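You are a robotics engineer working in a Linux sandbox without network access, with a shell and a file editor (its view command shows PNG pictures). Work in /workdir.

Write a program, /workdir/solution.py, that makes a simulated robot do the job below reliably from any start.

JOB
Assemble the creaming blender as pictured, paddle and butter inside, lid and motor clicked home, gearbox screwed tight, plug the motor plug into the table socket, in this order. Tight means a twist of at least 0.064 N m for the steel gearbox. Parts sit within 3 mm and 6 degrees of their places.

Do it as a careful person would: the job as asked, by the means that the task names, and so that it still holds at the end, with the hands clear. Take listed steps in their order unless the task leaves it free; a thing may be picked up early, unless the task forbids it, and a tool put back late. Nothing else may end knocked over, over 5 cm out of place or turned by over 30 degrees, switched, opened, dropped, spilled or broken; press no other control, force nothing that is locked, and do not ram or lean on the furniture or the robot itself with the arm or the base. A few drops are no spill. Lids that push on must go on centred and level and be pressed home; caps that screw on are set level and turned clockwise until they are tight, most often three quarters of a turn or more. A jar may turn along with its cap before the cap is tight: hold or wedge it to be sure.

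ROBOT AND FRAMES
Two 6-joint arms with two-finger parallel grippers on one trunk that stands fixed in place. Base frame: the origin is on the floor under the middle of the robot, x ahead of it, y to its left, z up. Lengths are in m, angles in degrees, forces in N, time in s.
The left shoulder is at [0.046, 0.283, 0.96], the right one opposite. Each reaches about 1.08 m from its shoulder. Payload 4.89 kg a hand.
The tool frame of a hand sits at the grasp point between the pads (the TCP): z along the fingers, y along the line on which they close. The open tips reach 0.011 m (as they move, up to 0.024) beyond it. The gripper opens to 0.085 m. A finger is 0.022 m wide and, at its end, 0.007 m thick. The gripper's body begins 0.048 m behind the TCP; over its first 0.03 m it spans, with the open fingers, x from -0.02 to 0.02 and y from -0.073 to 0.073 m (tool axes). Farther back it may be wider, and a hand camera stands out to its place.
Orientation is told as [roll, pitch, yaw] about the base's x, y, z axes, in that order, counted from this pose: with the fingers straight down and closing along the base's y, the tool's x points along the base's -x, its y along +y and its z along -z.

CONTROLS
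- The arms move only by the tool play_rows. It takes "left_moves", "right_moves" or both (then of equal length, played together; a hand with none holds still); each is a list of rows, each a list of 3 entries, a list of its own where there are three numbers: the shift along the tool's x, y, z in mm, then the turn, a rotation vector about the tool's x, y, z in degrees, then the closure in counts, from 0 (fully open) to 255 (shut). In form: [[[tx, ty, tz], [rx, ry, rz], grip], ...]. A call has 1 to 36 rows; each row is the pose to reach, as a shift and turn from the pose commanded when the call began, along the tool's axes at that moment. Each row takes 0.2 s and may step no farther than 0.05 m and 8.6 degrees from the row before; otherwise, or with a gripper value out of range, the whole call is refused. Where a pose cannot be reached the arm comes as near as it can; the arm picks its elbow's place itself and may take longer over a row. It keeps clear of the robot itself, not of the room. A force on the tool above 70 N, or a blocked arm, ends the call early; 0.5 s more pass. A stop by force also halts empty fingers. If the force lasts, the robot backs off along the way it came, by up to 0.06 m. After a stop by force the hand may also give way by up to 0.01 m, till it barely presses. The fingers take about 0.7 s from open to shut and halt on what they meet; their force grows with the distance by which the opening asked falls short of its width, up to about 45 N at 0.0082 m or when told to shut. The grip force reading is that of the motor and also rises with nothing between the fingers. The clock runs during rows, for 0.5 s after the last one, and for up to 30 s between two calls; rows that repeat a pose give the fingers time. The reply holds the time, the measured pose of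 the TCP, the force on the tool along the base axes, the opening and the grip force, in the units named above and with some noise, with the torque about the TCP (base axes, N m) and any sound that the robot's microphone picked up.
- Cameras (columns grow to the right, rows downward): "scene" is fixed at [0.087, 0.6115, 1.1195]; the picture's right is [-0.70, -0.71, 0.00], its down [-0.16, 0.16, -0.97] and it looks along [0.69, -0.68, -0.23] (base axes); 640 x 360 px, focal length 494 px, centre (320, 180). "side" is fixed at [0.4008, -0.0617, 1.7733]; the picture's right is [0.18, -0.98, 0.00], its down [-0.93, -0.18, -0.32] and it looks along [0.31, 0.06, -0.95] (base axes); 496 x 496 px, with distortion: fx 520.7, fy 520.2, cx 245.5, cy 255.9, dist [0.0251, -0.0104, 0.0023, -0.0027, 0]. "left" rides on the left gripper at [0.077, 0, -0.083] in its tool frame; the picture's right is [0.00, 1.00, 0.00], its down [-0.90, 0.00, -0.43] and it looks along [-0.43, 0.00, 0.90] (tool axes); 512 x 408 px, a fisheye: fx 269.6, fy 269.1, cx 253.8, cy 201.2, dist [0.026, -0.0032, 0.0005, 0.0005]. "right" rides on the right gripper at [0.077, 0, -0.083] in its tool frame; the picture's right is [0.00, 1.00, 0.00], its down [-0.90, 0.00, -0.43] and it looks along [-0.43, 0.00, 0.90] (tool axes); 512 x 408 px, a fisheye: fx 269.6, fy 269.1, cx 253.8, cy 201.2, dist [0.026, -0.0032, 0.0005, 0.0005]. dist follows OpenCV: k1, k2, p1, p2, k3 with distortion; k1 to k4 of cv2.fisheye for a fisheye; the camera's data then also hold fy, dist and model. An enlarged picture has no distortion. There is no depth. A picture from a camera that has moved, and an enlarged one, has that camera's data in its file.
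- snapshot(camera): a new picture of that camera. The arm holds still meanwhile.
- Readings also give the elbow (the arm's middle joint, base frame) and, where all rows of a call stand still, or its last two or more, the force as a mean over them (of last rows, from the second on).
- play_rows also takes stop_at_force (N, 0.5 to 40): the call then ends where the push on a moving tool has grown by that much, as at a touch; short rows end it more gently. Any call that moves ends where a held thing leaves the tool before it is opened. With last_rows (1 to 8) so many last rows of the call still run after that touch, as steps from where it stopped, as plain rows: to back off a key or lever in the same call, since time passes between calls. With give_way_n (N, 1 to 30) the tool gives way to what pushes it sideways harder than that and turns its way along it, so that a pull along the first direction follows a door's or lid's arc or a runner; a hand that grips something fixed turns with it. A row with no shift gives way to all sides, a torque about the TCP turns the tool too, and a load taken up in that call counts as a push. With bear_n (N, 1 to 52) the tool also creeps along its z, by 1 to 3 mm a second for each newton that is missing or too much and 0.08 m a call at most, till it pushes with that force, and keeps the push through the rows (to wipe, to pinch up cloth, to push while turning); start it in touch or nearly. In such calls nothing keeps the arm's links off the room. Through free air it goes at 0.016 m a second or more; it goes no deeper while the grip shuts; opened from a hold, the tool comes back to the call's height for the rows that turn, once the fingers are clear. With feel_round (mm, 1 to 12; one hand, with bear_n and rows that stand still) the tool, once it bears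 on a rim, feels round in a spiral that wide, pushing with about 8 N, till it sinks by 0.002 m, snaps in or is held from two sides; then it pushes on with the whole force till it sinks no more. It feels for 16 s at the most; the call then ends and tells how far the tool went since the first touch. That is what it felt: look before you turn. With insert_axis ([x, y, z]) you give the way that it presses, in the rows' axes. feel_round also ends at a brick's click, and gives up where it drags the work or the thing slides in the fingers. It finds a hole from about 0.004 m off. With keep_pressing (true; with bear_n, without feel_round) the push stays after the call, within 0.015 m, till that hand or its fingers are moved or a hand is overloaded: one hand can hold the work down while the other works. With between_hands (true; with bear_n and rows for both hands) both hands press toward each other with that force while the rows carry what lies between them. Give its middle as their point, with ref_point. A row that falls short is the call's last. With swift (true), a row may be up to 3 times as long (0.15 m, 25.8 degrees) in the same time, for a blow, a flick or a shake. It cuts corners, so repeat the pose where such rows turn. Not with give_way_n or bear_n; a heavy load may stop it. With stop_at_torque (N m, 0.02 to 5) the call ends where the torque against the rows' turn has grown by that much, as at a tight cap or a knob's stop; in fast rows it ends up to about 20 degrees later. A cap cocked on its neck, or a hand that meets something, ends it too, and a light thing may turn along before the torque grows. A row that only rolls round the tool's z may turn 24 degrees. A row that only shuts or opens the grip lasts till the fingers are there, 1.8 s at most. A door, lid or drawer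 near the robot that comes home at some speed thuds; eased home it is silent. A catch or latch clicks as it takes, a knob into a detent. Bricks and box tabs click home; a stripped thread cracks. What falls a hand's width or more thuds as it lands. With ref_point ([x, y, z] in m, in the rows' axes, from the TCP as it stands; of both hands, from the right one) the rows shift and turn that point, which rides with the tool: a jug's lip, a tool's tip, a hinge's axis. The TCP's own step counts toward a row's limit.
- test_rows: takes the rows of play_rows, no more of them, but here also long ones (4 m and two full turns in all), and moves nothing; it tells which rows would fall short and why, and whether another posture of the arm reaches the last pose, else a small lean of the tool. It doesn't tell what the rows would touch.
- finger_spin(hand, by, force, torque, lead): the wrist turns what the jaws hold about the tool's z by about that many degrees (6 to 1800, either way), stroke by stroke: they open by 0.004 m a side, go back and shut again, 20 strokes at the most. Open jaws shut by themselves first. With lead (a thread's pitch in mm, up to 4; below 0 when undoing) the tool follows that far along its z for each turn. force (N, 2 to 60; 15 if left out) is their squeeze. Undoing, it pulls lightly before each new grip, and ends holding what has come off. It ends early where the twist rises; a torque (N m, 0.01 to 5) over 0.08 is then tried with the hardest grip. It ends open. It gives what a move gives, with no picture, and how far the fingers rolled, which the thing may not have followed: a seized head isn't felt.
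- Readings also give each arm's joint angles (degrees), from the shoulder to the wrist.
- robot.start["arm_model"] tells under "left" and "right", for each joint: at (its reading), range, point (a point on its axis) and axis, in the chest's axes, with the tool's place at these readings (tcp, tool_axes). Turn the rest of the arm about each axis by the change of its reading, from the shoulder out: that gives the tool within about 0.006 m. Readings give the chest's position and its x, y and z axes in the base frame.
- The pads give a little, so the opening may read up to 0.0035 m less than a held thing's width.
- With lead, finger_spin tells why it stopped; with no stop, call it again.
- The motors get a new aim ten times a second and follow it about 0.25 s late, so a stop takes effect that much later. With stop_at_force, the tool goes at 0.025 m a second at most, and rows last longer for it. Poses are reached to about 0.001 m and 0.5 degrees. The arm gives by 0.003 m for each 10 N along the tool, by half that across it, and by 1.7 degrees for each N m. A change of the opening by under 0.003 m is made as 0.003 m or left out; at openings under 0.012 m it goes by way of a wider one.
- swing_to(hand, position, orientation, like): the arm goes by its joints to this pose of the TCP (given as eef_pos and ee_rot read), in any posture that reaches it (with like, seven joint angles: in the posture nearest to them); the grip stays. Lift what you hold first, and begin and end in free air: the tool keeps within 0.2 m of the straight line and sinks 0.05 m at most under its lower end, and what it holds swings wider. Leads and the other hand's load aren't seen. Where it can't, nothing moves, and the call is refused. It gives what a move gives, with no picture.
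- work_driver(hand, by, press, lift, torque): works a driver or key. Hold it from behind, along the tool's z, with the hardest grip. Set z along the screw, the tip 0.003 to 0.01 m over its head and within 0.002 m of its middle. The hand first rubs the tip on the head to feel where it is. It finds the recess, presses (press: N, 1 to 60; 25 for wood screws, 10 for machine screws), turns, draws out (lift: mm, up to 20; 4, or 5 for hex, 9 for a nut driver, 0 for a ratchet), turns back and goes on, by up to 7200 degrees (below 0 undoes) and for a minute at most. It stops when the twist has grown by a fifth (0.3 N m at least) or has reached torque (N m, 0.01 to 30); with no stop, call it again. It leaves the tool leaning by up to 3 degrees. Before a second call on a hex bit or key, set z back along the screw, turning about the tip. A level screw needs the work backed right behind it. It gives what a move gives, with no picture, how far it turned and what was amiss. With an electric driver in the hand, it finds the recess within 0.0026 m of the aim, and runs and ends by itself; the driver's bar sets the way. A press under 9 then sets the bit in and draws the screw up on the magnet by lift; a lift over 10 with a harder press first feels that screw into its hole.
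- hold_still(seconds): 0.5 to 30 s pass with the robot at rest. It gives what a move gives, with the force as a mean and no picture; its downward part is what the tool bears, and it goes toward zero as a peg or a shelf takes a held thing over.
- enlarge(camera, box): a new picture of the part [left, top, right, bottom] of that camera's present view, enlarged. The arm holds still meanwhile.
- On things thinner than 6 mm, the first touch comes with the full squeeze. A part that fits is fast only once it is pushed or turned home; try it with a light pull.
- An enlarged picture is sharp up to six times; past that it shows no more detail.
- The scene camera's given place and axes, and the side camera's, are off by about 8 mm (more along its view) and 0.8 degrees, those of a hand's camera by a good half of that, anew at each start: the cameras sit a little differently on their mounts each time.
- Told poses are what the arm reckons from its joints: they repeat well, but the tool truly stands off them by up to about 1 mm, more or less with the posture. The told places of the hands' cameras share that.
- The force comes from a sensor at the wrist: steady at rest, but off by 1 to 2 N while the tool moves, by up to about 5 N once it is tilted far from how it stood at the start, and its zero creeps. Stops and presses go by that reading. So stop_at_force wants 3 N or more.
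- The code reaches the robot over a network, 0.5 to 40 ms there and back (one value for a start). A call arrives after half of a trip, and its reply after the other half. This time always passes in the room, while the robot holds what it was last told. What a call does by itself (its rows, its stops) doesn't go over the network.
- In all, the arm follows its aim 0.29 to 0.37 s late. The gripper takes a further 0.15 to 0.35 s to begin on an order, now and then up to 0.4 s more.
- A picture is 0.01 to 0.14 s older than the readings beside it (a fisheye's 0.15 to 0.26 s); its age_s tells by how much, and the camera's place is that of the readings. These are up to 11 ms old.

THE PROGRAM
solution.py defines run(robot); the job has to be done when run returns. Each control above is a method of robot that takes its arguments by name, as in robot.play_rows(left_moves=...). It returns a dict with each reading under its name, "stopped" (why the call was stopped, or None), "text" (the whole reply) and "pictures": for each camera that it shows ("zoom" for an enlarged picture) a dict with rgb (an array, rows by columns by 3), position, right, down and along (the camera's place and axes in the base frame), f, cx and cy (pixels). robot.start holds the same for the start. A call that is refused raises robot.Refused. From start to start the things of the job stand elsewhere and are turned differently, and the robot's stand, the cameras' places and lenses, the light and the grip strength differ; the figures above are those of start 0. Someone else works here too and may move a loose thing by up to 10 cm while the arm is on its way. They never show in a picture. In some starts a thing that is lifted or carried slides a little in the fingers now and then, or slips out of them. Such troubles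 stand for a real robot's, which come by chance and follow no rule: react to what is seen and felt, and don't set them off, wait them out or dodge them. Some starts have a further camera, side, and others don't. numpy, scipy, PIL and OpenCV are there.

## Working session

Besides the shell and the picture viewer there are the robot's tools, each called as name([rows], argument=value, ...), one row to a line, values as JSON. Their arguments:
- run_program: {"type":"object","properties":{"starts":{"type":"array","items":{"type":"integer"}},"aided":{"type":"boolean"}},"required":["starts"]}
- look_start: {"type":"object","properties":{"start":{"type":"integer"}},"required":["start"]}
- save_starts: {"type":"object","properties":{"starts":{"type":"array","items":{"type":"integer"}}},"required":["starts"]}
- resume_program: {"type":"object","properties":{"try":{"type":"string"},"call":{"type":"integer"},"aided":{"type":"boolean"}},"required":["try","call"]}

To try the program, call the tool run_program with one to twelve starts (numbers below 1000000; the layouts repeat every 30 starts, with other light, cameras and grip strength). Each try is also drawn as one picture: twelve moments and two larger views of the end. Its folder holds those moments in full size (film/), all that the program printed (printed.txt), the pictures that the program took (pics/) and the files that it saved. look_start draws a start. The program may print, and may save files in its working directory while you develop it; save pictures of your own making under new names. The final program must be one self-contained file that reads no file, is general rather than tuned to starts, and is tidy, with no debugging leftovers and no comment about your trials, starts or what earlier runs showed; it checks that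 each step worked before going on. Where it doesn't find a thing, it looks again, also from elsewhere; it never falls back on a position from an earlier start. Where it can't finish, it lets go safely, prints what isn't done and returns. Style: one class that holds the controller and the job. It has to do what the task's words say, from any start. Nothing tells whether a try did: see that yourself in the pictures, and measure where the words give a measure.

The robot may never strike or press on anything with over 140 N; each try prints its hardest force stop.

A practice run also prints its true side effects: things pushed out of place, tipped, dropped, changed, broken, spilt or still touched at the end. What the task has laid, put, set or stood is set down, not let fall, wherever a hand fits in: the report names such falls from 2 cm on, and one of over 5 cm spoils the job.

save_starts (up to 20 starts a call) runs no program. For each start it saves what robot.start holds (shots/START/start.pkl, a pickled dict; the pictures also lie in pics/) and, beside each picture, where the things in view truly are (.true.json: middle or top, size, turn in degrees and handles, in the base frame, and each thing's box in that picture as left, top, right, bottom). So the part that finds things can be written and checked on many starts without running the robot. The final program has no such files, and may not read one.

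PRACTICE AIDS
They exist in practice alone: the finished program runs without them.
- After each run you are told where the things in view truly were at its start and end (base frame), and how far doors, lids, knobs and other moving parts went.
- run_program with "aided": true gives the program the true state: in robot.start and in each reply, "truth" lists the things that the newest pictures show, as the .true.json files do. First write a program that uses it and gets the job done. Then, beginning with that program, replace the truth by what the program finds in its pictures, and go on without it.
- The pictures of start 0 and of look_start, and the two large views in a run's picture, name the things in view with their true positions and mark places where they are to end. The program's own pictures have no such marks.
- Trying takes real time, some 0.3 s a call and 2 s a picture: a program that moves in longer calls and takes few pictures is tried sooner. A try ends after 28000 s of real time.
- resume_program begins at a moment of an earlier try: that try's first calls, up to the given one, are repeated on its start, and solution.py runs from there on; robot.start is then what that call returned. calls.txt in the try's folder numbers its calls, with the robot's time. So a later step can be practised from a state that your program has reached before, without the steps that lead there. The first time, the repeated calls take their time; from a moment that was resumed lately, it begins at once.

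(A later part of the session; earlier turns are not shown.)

```bash
cd /workdir; cat dev/p1_geo.py dev/p2_parts.py
```

```text
"""Assembles the creaming blender and plugs it in.

Both hand cameras survey the table and are calibrated on the way. The parts are found by fitting their
outlines to the pictures. Each part is then taken with a grip that is planned for reach and clearance,
measured in the hand, set in place by touch and checked. Poses are 4 x 4 matrices in the base frame.
"""
from collections import namedtuple

import cv2
import numpy as np
from scipy.optimize import least_squares
from scipy.spatial import ConvexHull, cKDTree
from scipy.spatial.distance import cdist
from scipy.spatial.transform import Rotation

X, Y, Z = np.eye(3)
MM = 0.001


# ---------------------------------------------------------------- poses

def unit(v):
    return v / np.linalg.norm(v, axis=-1, keepdims=True)


def pose(p=(0, 0, 0), R=np.eye(3)):
    p, R = np.asarray(p, float), np.asarray(R, float)
    T = np.zeros(np.broadcast_shapes(p.shape[:-1], R.shape[:-2]) + (4, 4))
    T[..., :3, :3], T[..., :3, 3], T[..., 3, 3] = R, p, 1
    return T


def spin(vector):
    """The turn about the origin by a rotation vector in degrees."""
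    vector = np.asarray(vector, float)
    R = Rotation.from_rotvec(vector.reshape(-1, 3), degrees=True).as_matrix()
    return pose(R=R.reshape(vector.shape + (3,)))


def turn(axis, degrees):
    return spin(np.multiply.outer(degrees, axis))


def rotvec(T):
    return Rotation.from_matrix(T[..., :3, :3]).as_rotvec(degrees=True)


def place(T):
    return T[..., :3, 3]


def apply(T, points):
    return points @ np.swapaxes(T[..., :3, :3], -1, -2) + place(T)[..., None, :]


def between(a, b):
    """The pose b as seen from the pose a."""
    return np.linalg.inv(a) @ b


def heading(v):
    return np.degrees(np.arctan2(v[..., 1], v[..., 0]))


def lean(T):
    """The angle of a pose's z axis from the vertical."""
    return np.degrees(np.arccos(np.clip(T[..., 2, 2], -1, 1)))


def gap(a, b):
    """The level distance between two poses."""
    return np.linalg.norm((place(a) - place(b))[..., :2], axis=-1)


def effort(path, step):
    """How many rows it takes to each pose of a path, at a step in metres and a turn to match."""
    moves = between(path[:-1], path[1:])
    rows = np.maximum(np.linalg.norm(place(moves), axis=1), np.linalg.norm(rotvec(moves), axis=1) / 190) / step
    return np.r_[0, np.cumsum(rows + 1e-9)]


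def spaced(path, count):
    """So many poses, evenly spread along a path after its first."""
    run = effort(path, 1)
    at = np.linspace(0, run[-1], count + 1)[1:]
    k = np.clip(np.searchsorted(run, at) - 1, 0, len(path) - 2)
    share, moves = ((at - run[k]) / np.diff(run)[k])[:, None], between(path[k], path[k + 1])
    return path[k] @ pose(place(moves) * share) @ spin(rotvec(moves) * share)


DOWN = turn(Y, 180)


# ---------------------------------------------------------------- the arms

def arm_geometry(model, chest):
    point, axis = np.array(model['point']), np.array(model['axis'])
    side = np.sign(axis[0, 2])
    link = lambda a, b: np.linalg.norm(np.cross(point[b] - point[a], axis[1]))
    return dict(base=point[0] + chest, side=side, upper=link(1, 3), fore=link(3, 4),
                offset=(point[6] - point[0]) @ axis[1], wrist=-side * (point[6] - point[5]) @ axis[5],
                tool=abs((model['tcp'] - point[5]) @ model['tool_axes'][2]),
                limits=np.delete(model['range'], 2, 0))


def joints(arm, T):
    """The six joint angles for tool poses, and the reach that is left over."""
    x, z = T[..., :3, 0], T[..., :3, 2]
    wrist = place(T) - arm['tool'] * z - arm['base']
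    across = np.clip(arm['offset'] / np.hypot(wrist[..., 0], wrist[..., 1]), -1, 1)
    swing = np.arctan2(wrist[..., 1], wrist[..., 0]) - np.arcsin(across)
    out = np.stack([np.cos(swing), np.sin(swing), 0 * swing], -1)
    normal = np.cross(Z, out)
    link = unit(np.cross(z, normal) + 1e-12)
    end = wrist - arm['wrist'] * link
    r, h, a, b = (end * out).sum(-1), end[..., 2], arm['upper'], arm['fore']
    elbow = np.arccos(np.clip((r * r + h * h - a * a - b * b) / (2 * a * b), -1, 1))
    shoulder = np.arctan2(r, h) - np.arctan2(b * np.sin(elbow), a + b * np.cos(elbow))
    pitch = np.pi / 2 + shoulder + elbow - np.arctan2((link * out).sum(-1), link[..., 2])
    yaw = np.arccos(np.clip(arm['side'] * (z * normal).sum(-1), -1, 1))
    roll = arm['side'] * np.arctan2((np.cross(x, link) * z).sum(-1), -(link * x).sum(-1))
    q = np.degrees(np.stack([arm['side'] * swing, shoulder, elbow, pitch, yaw, roll], -1))
    q[..., 3] = (q[..., 3] + 76) % 360 - 76
    return q, a + b - np.hypot(r, h)


def linkage(arm, q):
    """The tool poses for joint angles, and the corners of the arm from the elbow on."""
    swing, shoulder, elbow, pitch, yaw, roll = np.radians(np.moveaxis(q, -1, 0))[..., None]
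    out = np.cos(swing) * X + arm['side'] * np.sin(swing) * Y
    normal = np.cross(Z, out)
    along = lambda angle: np.sin(angle) * out + np.cos(angle) * Z
    bend = arm['base'] + arm['upper'] * along(shoulder)
    end = bend + arm['fore'] * along(shoulder + elbow)
    link = along(np.pi / 2 + shoulder + elbow - pitch)
    knee = end + arm['offset'] * normal
    wrist = knee + arm['wrist'] * link
    z = np.sin(yaw) * np.cross(normal, link) + arm['side'] * np.cos(yaw) * normal
    x = -link * np.cos(roll) + np.cross(link, z) * np.sin(arm['side'] * roll)
    T = pose(wrist + arm['tool'] * z, np.stack([x, np.cross(z, x), z], -1))
    return T, np.stack([bend, end, knee, wrist], -2)


def reaches(arm, T, slack=0.006):
    """Whether the arm takes tool poses with some reach and joint travel to spare, and its wrist well bent."""
    q, left = joints(arm, T)
    within = (q > arm['limits'][:, 0] + 6) & (q < arm['limits'][:, 1] - 6)
    return within.all(-1) & (left > slack) & (np.abs(q[..., 4] - 90) < 68)


# ---------------------------------------------------------------- the parts (sizes in mm)

def ring(radius, z, count=48):
    a = np.linspace(0, 2 * np.pi, count, endpoint=False)
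    return np.c_[radius * np.cos(a), radius * np.sin(a), np.full(count, float(z))] * MM


def square(half, z):
    side = np.c_[np.full(12, half), np.linspace(-0.8, 0.8, 12) * half, np.full(12, z)] * MM
    return apply(turn(Z, [0, 90, 180, 270]), side).reshape(-1, 3)


def turned(*profile):
    """The convex pieces of a round body, from its (radius, height) profile."""
    return [np.vstack([ring(*a), ring(*b)]) for a, b in zip(profile, profile[1:])]


def block(size, middle, radius):
    """A box with rounded edges."""
    k = np.arange(90) + 0.5
    h = 1 - k / 45
    ball = np.c_[np.sqrt(1 - h * h) * np.cos(2.4 * k), np.sqrt(1 - h * h) * np.sin(2.4 * k), h]
    corners = 2 * np.array(list(np.ndindex(2, 2, 2))) - 1
    points = [c * (np.array(size) / 2 - radius) + radius * np.vstack([ball[(ball * c > 0).all(1)], np.diag(c)])
              for c in corners]
    return (np.vstack(points) + middle) * MM


def along_x(points, y, z):
    return apply(pose([0, y * MM, z * MM]) @ turn(Y, 90), points)


def shape(solids=(), sign=0, marks=(), bands=()):
    """Convex pieces, circles on a face and circles round a side.

    A sign tells a bright (1) from a dark (-1) inside, for all colours or for each.
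    """
    return dict(solids=list(solids), sign=sign, marks=list(marks), bands=list(bands),
                middle=np.vstack(list(solids) + [mark for mark, _ in marks]).mean(0))


def pad(y):
    """The dark face of an open finger, in the tool's frame."""
    corners = [apply(pose(np.multiply([x, y + side, 7], MM)) @ turn(X, 90), ring(4, 0, 16))
               for x in (-7, 7) for side in (-0.6, 0.6)]
    return np.vstack(corners + [block((22, 0, 0), (0, y, -26.5), 0)])


SHAPES = dict(
    pads=shape([pad(-43.45), pad(43.45)], -1),
    tub=shape(marks=[(ring(62.3, 85, 72), 1), (ring(58.7, 85, 72), -1)]),
    paddle=shape(turned((11, 0), (12, 1), (12, 5), (8, 18), (8, 67), (4.5, 71), (4.5, 87.5), (2.5, 92))
                 + [block((44, 4, 18), (x, 0, 11), 1.4) for x in (-30, 30)], 0, [(ring(8, 67, 24), 0)]),
    butter=shape([block((26, 26, 26), (0, 0, 13), 2)], (1, 0.35, -1), [(square(12.4, 25.4), 0)]),
    lid=shape(turned((66.4, 0), (66.5, 11.5), (64.3, 14)) + turned((21, 14), (21, 32.5), (19.6, 34)),
              marks=[(ring(5.5, 34, 32), -1), (ring(19.6, 34), 0), (ring(62.6, 0)[::-1], -1), (ring(12.3, 10, 24)[::-1], 0)]),
    gearbox=shape(turned((25.8, 0), (26.5, 4), (26.7, 17), (25.1, 44), (24, 46)),
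                  marks=[(ring(24, 46), 0), (ring(16.5, 46), 0), (ring(14.5, 44), 0),
                         (ring(25.8, 0)[::-1], 0), (ring(23, 0)[::-1], 0)], bands=[ring(26.6, 4.2), ring(26.6, 17)]),
    motor=shape(turned((12, 0), (13.8, 2), (13.8, 15)) + turned((6, 174), (4, 188))
                + turned((22.6, 15), (25.5, 27), (27, 55), (26, 87), (22.4, 120.5), (22.2, 147), (23.5, 161), (19, 174)),
                bands=[ring(22.2, 147.3), ring(22.6, 15)]),
    plug=shape([block((34, 36, 18), (0, 0, 9), 5), along_x(turned((4, -29), (6, -17))[0], 0, 9)]
               + [along_x(pin, y, 9) for y in (-9.5, 9.5) for pin in turned((2, 17), (2, 35), (1, 36))]),
    socket=shape([block((9.4, 84, 84), (4.7, 0, 44), 3), block((51, 92.4, 86), (35.5, 0, 43), 4.5)], 1,
                 [(along_x(ring(2.7, 0, 20), y, 44)[::-1], -1) for y in (-9.5, 9.5)]
                 + [(along_x(ring(r, 0, 36), 0, 44)[::-1], sign) for r, sign in ((24.2, 1), (25.3, -1))]),
    holder=shape(turned((45, 0), (45, 6), (30, 20)), marks=[(ring(30, 20), 0)]),
)

def rest(x, z, pitch, roll=0):
    return pose([x * MM, 0, z * MM]) @ turn(Y, pitch) @ turn(Z, roll)


# The ways a part rests on the table: its pose, the heights at which its outline is sharp, the turn to search.
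RESTS = dict(
    tub=[(pose(), [85], 0)],
    socket=[(pose(), [85], 180)],
    holder=[(pose(), [10], 0)],
    lid=[(pose(), [10], 0), (rest(0, 34, 180), [30], 0)],
    gearbox=[(pose(), [46], 0), (rest(0, 46, 180), [46], 0), (rest(-23, 27.5, 93), [26, 46], 360)],
    motor=[(rest(0, 4, 0), [165], 0), (rest(-94, 29, 92, 180), [25], 360)],
    plug=[(pose(), [10], 360)],
    paddle=[(pose(), [3, 20, 65], 180), (rest(-30, 12.3, 93.7, 90), [10], 360)],
    butter=[(rest(0, 3, 0), [25], 90)],
)

# The share of its outline by which a part is known from afar, where that is less than for the small ones.
SURE = dict(tub=0.25, socket=0.27, lid=0.28, holder=0.32)

# The height of each part's foot over the tub's when it is home.
SEATS = dict(tub=0, paddle=6 * MM, butter=6 * MM, lid=75 * MM, gearbox=89 * MM, motor=120 * MM)
BESIDE_BLADES = turn(Z, [90, -90]) @ pose(28 * MM * X)  # the cubes' places, seen from the paddle
PLUGGED = pose([-17 * MM, 0, 35.5 * MM])  # the plug's place, seen from the socket


def skin(solids, spacing=4 * MM):
    """Points spread over the surface of convex pieces."""
    points = []
    for solid in solids:
        for a, b, c in solid[ConvexHull(solid, qhull_options='QJ').simplices]:
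            n = int(np.linalg.norm([b - a, c - a, c - b], axis=1).max() / spacing * 1.5) + 2
            u, v = np.array(np.triu_indices(n)) / (n - 1)
            points.append(a + np.outer(u, b - c) + np.outer(v, c - a))
    points = np.vstack(points)
    return points[np.unique(np.round(points / spacing), axis=0, return_index=True)[1]]


SKINS = {kind: skin(SHAPES[kind]['solids']) for kind in RESTS if kind != 'tub'}
SKINS['tub'] = np.vstack([ring(r, z, 96) for z in range(5, 86, 4) for r in (59, 62)])


# ---------------------------------------------------------------- the hand

OPEN = 85 * MM


def tip(opening):
    """How far the fingertips reach beyond the grasp point."""
    return np.sqrt(0.0575 ** 2 - (opening / 2 - 0.0055) ** 2) - 0.033


def hand_balls(opening):
    """The hand as balls (x, y, z, radius) in the tool's frame."""
    y, z = opening / MM / 2, tip(opening) / MM
    chain = lambda a, b, count, xs, radius: [(x, side * v, w, radius) for v, w in np.linspace(a, b, count)
                                             for x in xs for side in (-1, 1)]
    return MM * np.array(
        chain((y + 3.7, z - 4), (y + 3.7, z - 34), 5, (-7, 0, 7), 4)
        + chain((y + 5, z - 18), (y + 10, z - 44), 3, (-3, 3), 6)
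        + chain((y + 22, z - 53), (56, -76), 3, (-6, 6), 8)
        + chain((y + 7, z - 47), (16, -72), 3, (-12, 0, 12), 7.5)
        + chain((12, -58), (28, -70), 2, (-10, 10), 10)
        + [(0, 0, z, 38) for z in (-108, -130, -155)] + [(0, 0, z, 45) for z in (-190, -242)]
        + [(-40, -12, -107, 19), (-40, 12, -107, 19), (82, 0, -97, 23), (55, 0, -115, 12)])


def grips(point, beyond, width, tilts, rise=True):
    """Tool poses that close along y on a part, the tips a little beyond a point, leaning by each of the tilts.

    With rise, the point is the lowest that a fingertip may come to.
    """
    tilts = np.array(tilts, float)
    angle = np.radians(tilts)
    lift = rise * (beyond * np.cos(angle) + 9 * np.abs(np.sin(angle)))
    return (pose((point + np.outer(lift, Z)) * MM) @ turn(Y, -tilts) @ DOWN
            @ pose([0, 0, beyond * MM - tip(width * MM)]))


ROUND = turn(Z, np.arange(0, 360, 10))
LEANS = [0, 10, -10, 20, -20, 30, -30, 40, -40]
FLIP = turn(Z, 180)
ALONG_MOTOR = pose([0, 0, 80 * MM]) @ turn(Y, 90)
ROCKED = pose(9 * MM * Z) @ turn(X, [0, 12, -12]) @ pose(-9 * MM * Z)

# The turns under which a part grips the same, its grips (best first), its width there and the opening to come with.
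Grips = namedtuple('Grips', 'turns holds width opening')

# The grips in which the parts are put in their places.
FITTING = dict(
    tub=Grips(ROUND, grips((0, 60.5, 64), 12, 4, LEANS), 4 * MM, 30 * MM),
    paddle=Grips(ROUND, np.vstack([grips((0, 0, z), 14, 16, LEANS) for z in (46, 54)]), 16 * MM, 40 * MM),
    butter=Grips(ROUND[::9], grips((-5, 0, 18), 0, 26, [0]) @ turn(Z, [0, 180]), 26 * MM, 38 * MM),
    lid=Grips(ROUND, grips((0, 0, 17), 8, 42, LEANS), 42 * MM, 60 * MM),
    gearbox=Grips(ROUND, grips((0, 0, 6), 12, 52, LEANS), 52 * MM, 68 * MM),
    motor=Grips(ROUND, ALONG_MOTOR @ grips((0, 0, 0), 14, 52, [30, 35, 25, 40, 20, 45, 15, 10, 5, 0], False) @ FLIP,
                52 * MM, 68 * MM),
    plug=Grips(ROCKED, grips((-2, 0, 3), 6, 36, [20, 15, 25, 30]), 36 * MM, 50 * MM),
)

# The grips for only moving a part that lies out of reach or hemmed in.
MOVING = dict(
    FITTING,
    butter=FITTING['butter']._replace(holds=grips((0, 0, 8), 4, 26, LEANS)),
    lid=FITTING['lid']._replace(holds=grips((0, 0, 17), 8, 42, LEANS + [50, -50])),
    gearbox=FITTING['gearbox']._replace(holds=grips((0, 0, 6), 10, 52, LEANS + [50, -50, 60, -60])),
    paddle=FITTING['paddle']._replace(holds=grips((0, 0, 40), 10, 16, LEANS + [50, -50, 60, -60])),
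    motor=FITTING['motor']._replace(holds=(ALONG_MOTOR @ grips((0, 0, 0), 14, 52, [0, 15, -15, 30, -30, 45, -45], False)
                                           [:, None] @ turn(Z, [180, 0])).reshape(-1, 4, 4)),
    plug=FITTING['plug']._replace(holds=(grips((-2, 0, 3), 6, 36, LEANS)[:, None] @ turn(Z, [0, 180])).reshape(-1, 4, 4)),
)

# The grips for picking up a part that has fallen over.
RIGHTING = dict(
    paddle=FITTING['paddle']._replace(holds=grips((0, 0, 34), 5, 16, [90, -90, 105, -105, 75, -75, 120, -120], False)),
    lid=Grips(ROUND, turn(Y, 180) @ grips((0, 64.5, -8), 4, 4, [0, 15, -15, 30, -30]), 4 * MM, 20 * MM),
    gearbox=FITTING['gearbox']._replace(holds=grips((0, 0, 16), 8, 52, np.arange(180, -180, -15), False)),
)

# The poses of the shut hand for a push along x, the fingertips at the origin.
PUSHES = (spin([(a, b, 0) for a in (0, 18, -18, 36, -36) for b in (0, 18, -18, 36)])[:, None]
          @ ROUND[::9] @ DOWN @ pose(-tip(0) * Z)).reshape(-1, 4, 4)
```

```bash
cd /workdir; cat dev/p3_see.py
```

```text
# ---------------------------------------------------------------- seeing

def camera_pose(picture):
    return pose(picture['position'], np.transpose([picture[k] for k in ('right', 'down', 'along')]))


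def project(picture, points):
    """The pixels (as array indices) at which points show."""
    v = (points - place(picture['eye'])) @ picture['eye'][:3, :3]
    r = np.hypot(v[..., 0], v[..., 1]) + 1e-12
    if picture.get('model') == 'fisheye':
        angle = np.arctan2(r, v[..., 2])
        scale = angle * np.polyval([*picture['dist'][::-1], 1], angle ** 2) / r
    else:
        scale = 1 / np.maximum(v[..., 2], 1e-3)
    focal = np.array([picture['f'], picture.get('fy', picture['f'])])
    return v[..., :2] * scale[..., None] * focal + [picture['cx'] - 0.5, picture['cy'] - 0.5]


def rays(picture, pixels):
    """The directions of a fisheye's pixels in the camera's own axes."""
    xy = (pixels + 0.5 - [picture['cx'], picture['cy']]) / [picture['f'], picture['fy']]
    angle = r = np.linalg.norm(xy, axis=1) + 1e-12
    for _ in range(6):
        angle = r / np.polyval([*picture['dist'][::-1], 1], angle ** 2)
    return np.c_[xy * (np.sin(angle) / r)[:, None], np.cos(angle)]


def sample(image, pixels, **border):
    return cv2.remap(image, pixels.astype(np.float32), None, cv2.INTER_LINEAR, **border)


def in_view(picture, points, cover=None):
    """Which points lie in the picture and behind none of the covering balls."""
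    at = project(picture, points)
    seen = (at > 3).all(1) & (at < np.array(picture['rgb'].shape[1::-1]) - 4).all(1)
    if cover is not None:
        ways, balls = points - place(picture['eye']), cover[:, :3] - place(picture['eye'])
        depth = unit(ways) @ balls.T
        seen &= ~(((balls ** 2).sum(1) - depth ** 2 < cover[:, 3] ** 2) & (depth > 0)
                  & (depth < np.linalg.norm(ways, axis=1)[:, None] + 2 * MM)).any(1)
    return seen


def outline(model, T, eye, count=140):
    """Points on the edges that a shape shows to an eye, with their outward directions and signs."""
    eye = apply(np.linalg.inv(T), eye[None])[0]
    found = [np.zeros((3, 0, 3))]
    if model['solids']:
        look = unit(model['middle'] - eye)
        side = unit(np.cross(look, np.eye(3)[np.argmin(np.abs(look))]))
        plane = np.array([side, np.cross(look, side)])
        flat = lambda v: (v - eye) @ plane.T / ((v - eye) @ look)[:, None]
        hulls = []
        for solid in model['solids']:
            rim = solid[cv2.convexHull((flat(solid) * 1e3).astype(np.float32), returnPoints=False)[:, 0]]
            edge = np.roll(flat(rim), -1, 0) - flat(rim)
            length = np.linalg.norm(edge, axis=1) + 1e-12
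            normal = np.c_[edge[:, 1], -edge[:, 0]] / length[:, None]
            hulls.append((rim, length, normal, (flat(rim) * normal).sum(1)))
        step = 2 * np.ptp(flat(np.vstack([hull[0] for hull in hulls])), axis=0).sum() / count
        for i, (rim, length, normal, _) in enumerate(hulls):
            run = np.r_[0, np.cumsum(length)]
            at = np.arange(step / 2, run[-1], step)
            k = np.searchsorted(run, at) - 1
            edge = (np.roll(rim, -1, 0) - rim)[k]
            points = rim[k] + edge * ((at - run[k]) / length[k])[:, None]
            out = np.cross(edge, points - eye)
            out *= np.sign((out * (normal[k] @ plane)).sum(1))[:, None]
            bare = np.ones(len(k), bool)
            for j, (_, _, other, offset) in enumerate(hulls):
                bare &= (flat(points) @ other.T - offset).max(1) > (1e-4 if j < i else -1e-4) - (j == i)
                bare &= ((flat(points) + 1e-3 * normal[k]) @ other.T - offset).max(1) > 0
            found.append((points[bare], out[bare], np.full((bare.sum(), 3), model['sign'])))
    for points, sign in model['marks']:
        out = np.cross(np.roll(points, -1, 0) - np.roll(points, 1, 0), points - eye)
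        if (out * (points - points.mean(0))).sum() < 0:
            found.append((points, -out, np.full(points.shape, sign)))
    for points in model['bands']:
        out = np.cross(np.roll(points, -1, 0) - np.roll(points, 1, 0), points - eye)
        near = (unit(points - points.mean(0)) * unit(eye - points)).sum(1) > 0.3
        found.append((points[near], out[near], np.zeros((near.sum(), 3))))
    points, out, signs = map(np.concatenate, zip(*found))
    return apply(T, points), unit(out) @ T[:3, :3].T, signs


def edges(picture, points, out, signs, reach):
    """The five strongest edges across each outline point: their offsets and strengths, and a pixel's size."""
    pixel = 1.0 if picture.get('model') else 2.0
    if 'soft' not in picture:
        picture['soft'] = cv2.GaussianBlur(picture['rgb'].astype(np.float32), (0, 0), 0.6 * pixel)
    at = project(picture, points)
    way = (project(picture, points + out * MM) - at) / MM
    size = 1 / (np.linalg.norm(way, axis=1) + 1e-9)
    step = np.maximum(reach / 16, size * pixel / 2)[:, None]
    k = np.arange(-18, 19)
    line = at[:, None] + way[:, None] * (step * k)[..., None]
    aside = (np.c_[-way[:, 1], way[:, 0]] * size[:, None])[:, None]
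    colour = sum(sample(picture['soft'], line + o * aside, borderMode=cv2.BORDER_REPLICATE)
                 for o in (-1.5, 0, 1.5)) / 3
    inner, outer = colour[:, :-2], colour[:, 2:]
    change = (inner - outer) / ((inner + outer).mean(2, keepdims=True) / 2 + 25)
    strength = np.sqrt(change.mean(2) ** 2 + 4 * change.var(2)) * ((signs[:, None] * change).sum(2) >= 0)
    a, b, c = strength[:, :-2], strength[:, 1:-1], strength[:, 2:]
    peak = b * ((b > a) & (b >= c))
    offset = (k[2:-2] + (peak > 0) * 0.5 * (a - c) / np.minimum(a - 2 * b + c, -1e-9)) * step
    best = np.argsort(-peak, 1)[:, :5]
    peak, offset = np.take_along_axis(peak, best, 1), np.take_along_axis(offset, best, 1)
    return offset, peak ** 2 / (peak ** 2 + 0.05 ** 2), size


def fit(model, T, pictures, spread, reach=0.008, count=140, axes=np.eye(4), cover=None):
    """Moves a shape onto its edges in the pictures. Returns its pose and the share of its outline that was found.

    spread holds how far it may be off, in mm and degrees, along and about the given axes.
    """
    spread = np.maximum(np.r_[np.multiply(spread[:3], MM), np.radians(spread[3:])], 1e-7)
    axes, moved, rng = axes[:3, :3], np.zeros(6), np.random.default_rng(0)
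    while True:
        pivot, found = apply(T, model['middle'][None])[0], []
        for picture in pictures:
            points, out, signs = outline(model, T, place(picture['eye']), count)
            seen = in_view(picture, points, cover)
            if seen.any():
                found.append((np.c_[out @ axes, np.cross(points - pivot, out) @ axes][seen],
                              *edges(picture, points[seen], out[seen], signs[seen], reach)))
        if sum(len(part[0]) for part in found) < 20:
            return T, 0.0
        slope, offset, weight, size = map(np.concatenate, zip(*found))
        blur = np.maximum(0.8 * size, max(reach / 6, 0.25 * MM))[:, None]
        match = lambda x: weight * np.exp(-0.5 * (((x @ slope.T)[..., None] - offset) / blur) ** 2)
        range_ = np.linalg.cholesky(np.linalg.inv(slope.T @ slope / len(slope) * (6 / reach) ** 2
                                                  + np.diag(spread ** -2)))
        x = np.zeros(6)
        for scale in (1.5, 0.75, 0.4):
            trials = x + np.vstack([np.zeros(6), rng.normal(size=(150, 6)) @ range_.T * scale])
            x = trials[np.argmax(match(trials).max(2).mean(1) - 0.01 * (((trials + moved) / spread) ** 2).sum(1))]
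        for _ in range(8):
            score = match(x)
            aim, score = offset[np.arange(len(offset)), score.argmax(1)], score.max(1)
            pull = slope.T * score / blur[:, 0] ** 2 / len(slope)
            x = np.linalg.solve(pull @ slope + np.diag(0.03 / spread ** 2), pull @ aim - 0.03 * moved / spread ** 2)
        moved += x
        T = pose(pivot + axes @ x[:3]) @ spin(np.degrees(axes @ x[3:])) @ pose(-pivot) @ T
        if reach < 0.002:
            return T, float(score.mean())
        reach /= 2


def matched_rays(pictures):
    """Pairs of rays that meet in the same spot of the room: the two pictures' numbers and the two rays."""
    features = []
    for picture in pictures:
        grey = cv2.cvtColor(picture['rgb'], cv2.COLOR_RGB2GRAY)
        finder = cv2.SIFT_create(contrastThreshold=0.012, enable_precise_upscale=True)
        spots, looks = finder.detectAndCompute(grey, beside_fingers(grey.shape).astype(np.uint8))
        small = np.array([spot.size < 9 for spot in spots])
        features.append((rays(picture, np.array([spot.pt for spot in spots])[small]),
                         np.sqrt(looks / looks.sum(1, keepdims=True))[small]))
    pairs = []
    for i, j in zip(*np.triu_indices(len(pictures), 1)):
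        (a, a_looks), (b, b_looks), A, B = features[i], features[j], pictures[i]['eye'], pictures[j]['eye']
        planes = unit(np.cross(place(A) - place(B), a @ A[:3, :3].T))
        alike = a_looks @ b_looks.T * (np.abs(planes @ B[:3, :3] @ b.T) < 0.07)
        best = alike.argmax(1)
        second, first = np.sqrt(np.maximum(2 - 2 * np.sort(alike, 1)[:, -2:], 0)).T
        good = (alike.argmax(0)[best] == np.arange(len(a))) & (first < 0.75 * second) & (first < 0.5)
        pairs.append((np.full(good.sum(), i), np.full(good.sum(), j), a[good], b[best[good]]))
    return map(np.concatenate, zip(*pairs))


def beside_fingers(size):
    """The part of a hand camera's picture that the open hand leaves free."""
    free = np.ones(size[:2], bool)
    free[235:, :180] = free[235:, -180:] = free[370:] = False
    return free


def calibrate(pictures):
    """How a hand camera truly sits against its told pose: the room gives its turn, its open fingers its place."""
    first = pictures[0]
    i, j, a, b = matched_rays(pictures)
    told = np.array([picture['eye'] for picture in pictures])

    def misses(mount):
        eyes = told @ mount
        u, v = np.einsum('nij,nj->ni', eyes[i, :3, :3], a), np.einsum('nij,nj->ni', eyes[j, :3, :3], b)
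        m, n = np.cross(place(eyes[i]) - place(eyes[j]), u), np.cross(place(eyes[i]) - place(eyes[j]), v)
        return first['f'] * (m * v).sum(1) / np.sqrt((m * m + n * n).sum(1))

    def solve(mount, unknowns):
        x = np.zeros(unknowns)
        for scale in (3, 1, 0.3):
            x = least_squares(lambda x: np.r_[misses(mount(x)), x / 20], x, loss='cauchy', f_scale=scale).x
        return mount(x)

    rough = solve(lambda x: pose(x[:3] * MM) @ spin(x[3:]), 6)
    fingers = dict(first, eye=first['eye'] @ rough, rgb=np.median([picture['rgb'] for picture in pictures], 0))
    pads, quality = fit(SHAPES['pads'], first['tool'], [fingers], (3, 3, 3, 0, 0, 0), 0.004)
    if quality < 0.4:
        return rough
    true, seen = place(between(first['eye'], first['tool'])), place(between(fingers['eye'], pads))
    return solve(lambda x: pose(true) @ spin(x) @ pose(-seen), 3)


GRID = 2 * MM
FIELD = np.stack(np.meshgrid(np.arange(0.46, 1.16, GRID), np.arange(-0.44, 0.56, GRID), indexing='ij'), -1)


def from_above(pictures, height):
    """Each picture's balanced log colours on the table's field at one height, NaN where it does not show."""
    points = np.dstack([FIELD, np.full(FIELD.shape[:2], height)])
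    views = []
    for picture in pictures:
        if 'tones' not in picture:
            tones = np.log(picture['rgb'].astype(np.float32) + 4)
            tones[~beside_fingers(tones.shape)] = np.nan
            picture['tones'] = tones - np.nanmedian(sample(tones, project(picture, points[110:250, 130:360]),
                                                           borderValue=[np.nan] * 3), (0, 1))
        views.append(sample(picture['tones'], project(picture, points), borderValue=[np.nan] * 3))
    return np.array(views)


def median(views):
    count = np.isfinite(views).sum(0, keepdims=True)
    return np.take_along_axis(np.sort(views, 0), np.vstack([(count - 1) // 2, count // 2]) % len(views), 0).mean(0)


def level(pictures, height):
    """The table's field from above, sharp at one height."""
    return median(from_above(pictures, height))


def relief(pictures, height):
    """How much more than usual the pictures disagree in their detail at one height, as they do where things stand."""
    detail = np.array([view - cv2.GaussianBlur(view, (0, 0), 3) for view in from_above(pictures, height)])
    spread = cv2.GaussianBlur(np.nan_to_num(median(np.abs(detail - median(detail)).mean(3)), nan=1), (0, 0), 3)
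    return spread / np.percentile(spread[110:250, 130:360], 25)


def grain(image):
    """For each cell, how clearly an edge runs through it and which way, as a doubled angle."""
    slope = cv2.Sobel(image, cv2.CV_32F, 0, 1) / 8 + 1j * cv2.Sobel(image, cv2.CV_32F, 1, 0) / 8
    doubled = np.nan_to_num(slope.mean(2) ** 2 + 4 * ((slope - slope.mean(2, keepdims=True)) ** 2).mean(2))
    doubled /= np.abs(doubled) + 0.04 ** 2
    return np.array([cv2.GaussianBlur(part.astype(np.float32), (0, 0), 0.8) for part in (doubled.real, doubled.imag)])


def posts(pictures, foot, radius, heights):
    """For each cell, how clearly the pictures show the two sides of a round post that stands on it."""
    index, found = (FIELD - FIELD[0, 0])[..., ::-1] / GRID, []
    for height in heights:
        for picture, view in zip(pictures, from_above(pictures, foot + height)):
            side = unit(FIELD - place(picture['eye'])[:2]) @ [1j, -1]
            along = (np.tensordot([1, -1j], grain(view), 1) * side ** 2).real + 0 * view[..., 0]
            aside = np.dstack([side.imag, side.real]) * radius / GRID
            found.append(np.minimum(*[sample(along, index + sign * aside) for sign in (1, -1)]))
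    return np.nansum(found, 0) / np.maximum(np.isfinite(found).sum(0), len(found) / 3)


def likely_places(model, rest, edge_maps, span, allowed, count, known=None):
    """The best (score, x, y, yaw) matches of a shape's outline from above, with an edge map for each height.

    What matches in the known edge maps too counts less.
    """
    points, out, _ = outline(model, rest, np.array([0, 0, 0.8]), 200)
    layer = np.abs(points[:, 2:] / MM - list(edge_maps)).argmin(1)
    half = int(np.linalg.norm(points[:, :2], axis=1).max() / GRID) + 2

    def match(maps, yaw):
        spots, score = np.round(apply(turn(Z, yaw), points)[:, :2] / GRID).astype(int) + half, 0
        for k, edge_map in enumerate(maps.values()):
            stamp = np.zeros((2 * half + 1, 2 * half + 1), complex)
            np.add.at(stamp, tuple(spots[layer == k].T), np.exp(2j * np.radians(heading(out[layer == k]) + yaw)))
            for a, b in zip(edge_map, (stamp.real, stamp.imag)):
                score += cv2.filter2D(a, -1, b, borderType=cv2.BORDER_CONSTANT) / (layer == k).sum() / len(maps)
        return score

    best, best_yaw = np.full(allowed.shape, -1.0), np.zeros(allowed.shape)
    for yaw in np.arange(-span / 2, span / 2 + 1, 100 / half):
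        score = match(edge_maps, yaw) - (0.8 * np.maximum(match(known, yaw), 0) if known else 0)
        best_yaw[score > best] = yaw
        best = np.maximum(best, score)
    best[~allowed] = -1
    found = []
    while len(found) < count and best.max() > 0:
        cell = np.unravel_index(best.argmax(), best.shape)
        found.append((best[cell], *FIELD[cell], best_yaw[cell]))
        best[np.linalg.norm(FIELD - FIELD[cell], axis=2) < 0.015] = -1
    return found


def cells(points):
    """The indices of the field's cells under points."""
    index = np.round((points[..., :2] - FIELD[0, 0]) / GRID).astype(int)
    return tuple(np.moveaxis(np.clip(index, 0, np.array(FIELD.shape[:2]) - 1), -1, 0))


def around(T, radius):
    return np.linalg.norm(FIELD - place(T)[:2], axis=2) < radius


def disc(radius):
    return cv2.getStructuringElement(cv2.MORPH_ELLIPSE, (2 * int(radius / GRID) + 1,) * 2)


def footprint(points, margin):
    """The cells under a part, and up to a margin around it."""
    mask = cv2.fillConvexPoly(np.zeros(FIELD.shape[:2], np.uint8), cv2.convexHull(np.c_[cells(points)[::-1]]), 1)
    return cv2.dilate(mask, disc(margin)) > 0


def patches(mask, width, area):
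    """The parts of a mask that are at least so wide and so large, each as its cells' places."""
    count, labels = cv2.connectedComponents(cv2.morphologyEx(mask.astype(np.uint8), cv2.MORPH_OPEN, disc(width / 2)))
    return [FIELD[labels == k] for k in range(1, count) if (labels == k).sum() * GRID ** 2 > area]


def table_top(pictures, height):
    """Where the table is bare, in light or shade, and where it extends."""
    tones, flat = np.nan_to_num(level(pictures, height + 3 * MM), nan=-9), relief(pictures, height) < 1.7
    bare = (tones.std(2) < np.where(flat, 0.08, 0.06)) & (np.abs(tones.mean(2) + 0.05) < np.where(flat, 0.8, 0.3))
    extent = cv2.erode(footprint(np.vstack(patches(bare, 0.02, 0.01)), 0).astype(np.uint8), disc(0.008)) > 0
    return bare & extent, extent


def things(covered):
    """The corners of each large thing that covers a part of the table."""
    covered = cv2.morphologyEx(covered.astype(np.uint8), cv2.MORPH_CLOSE, disc(0.012))
    return [patch[ConvexHull(patch).vertices] for patch in patches(covered, 0.04, 0.004)]


def wall(corners, foot, back):
    """Points on a wall through some corners that leans back a little less than the boards with the pictures do."""
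    line = np.vstack([np.linspace(a, b, int(np.linalg.norm(a - b) / 0.008) + 2)
                      for a, b in zip(corners, np.roll(corners, 1, 0))])
    return np.vstack([np.c_[line, np.full(len(line), foot + z)] + 0.45 * z * back for z in np.arange(0, 0.2, 0.01)])


def bright_lines(tones, contrast):
    """The cells of a level picture through which a cord may run."""
    return cv2.morphologyEx(np.nan_to_num(tones.mean(2)), cv2.MORPH_TOPHAT, disc(0.008)) > contrast


def cord_near(pictures, tub):
    """Whether a cord runs over the tub's mouth."""
    return any(bright_lines(level(pictures, tub[2, 3] + height), 0.25)[around(tub, 0.05)].sum() > 25
               for height in (0.082, 0.09, 0.098))
```

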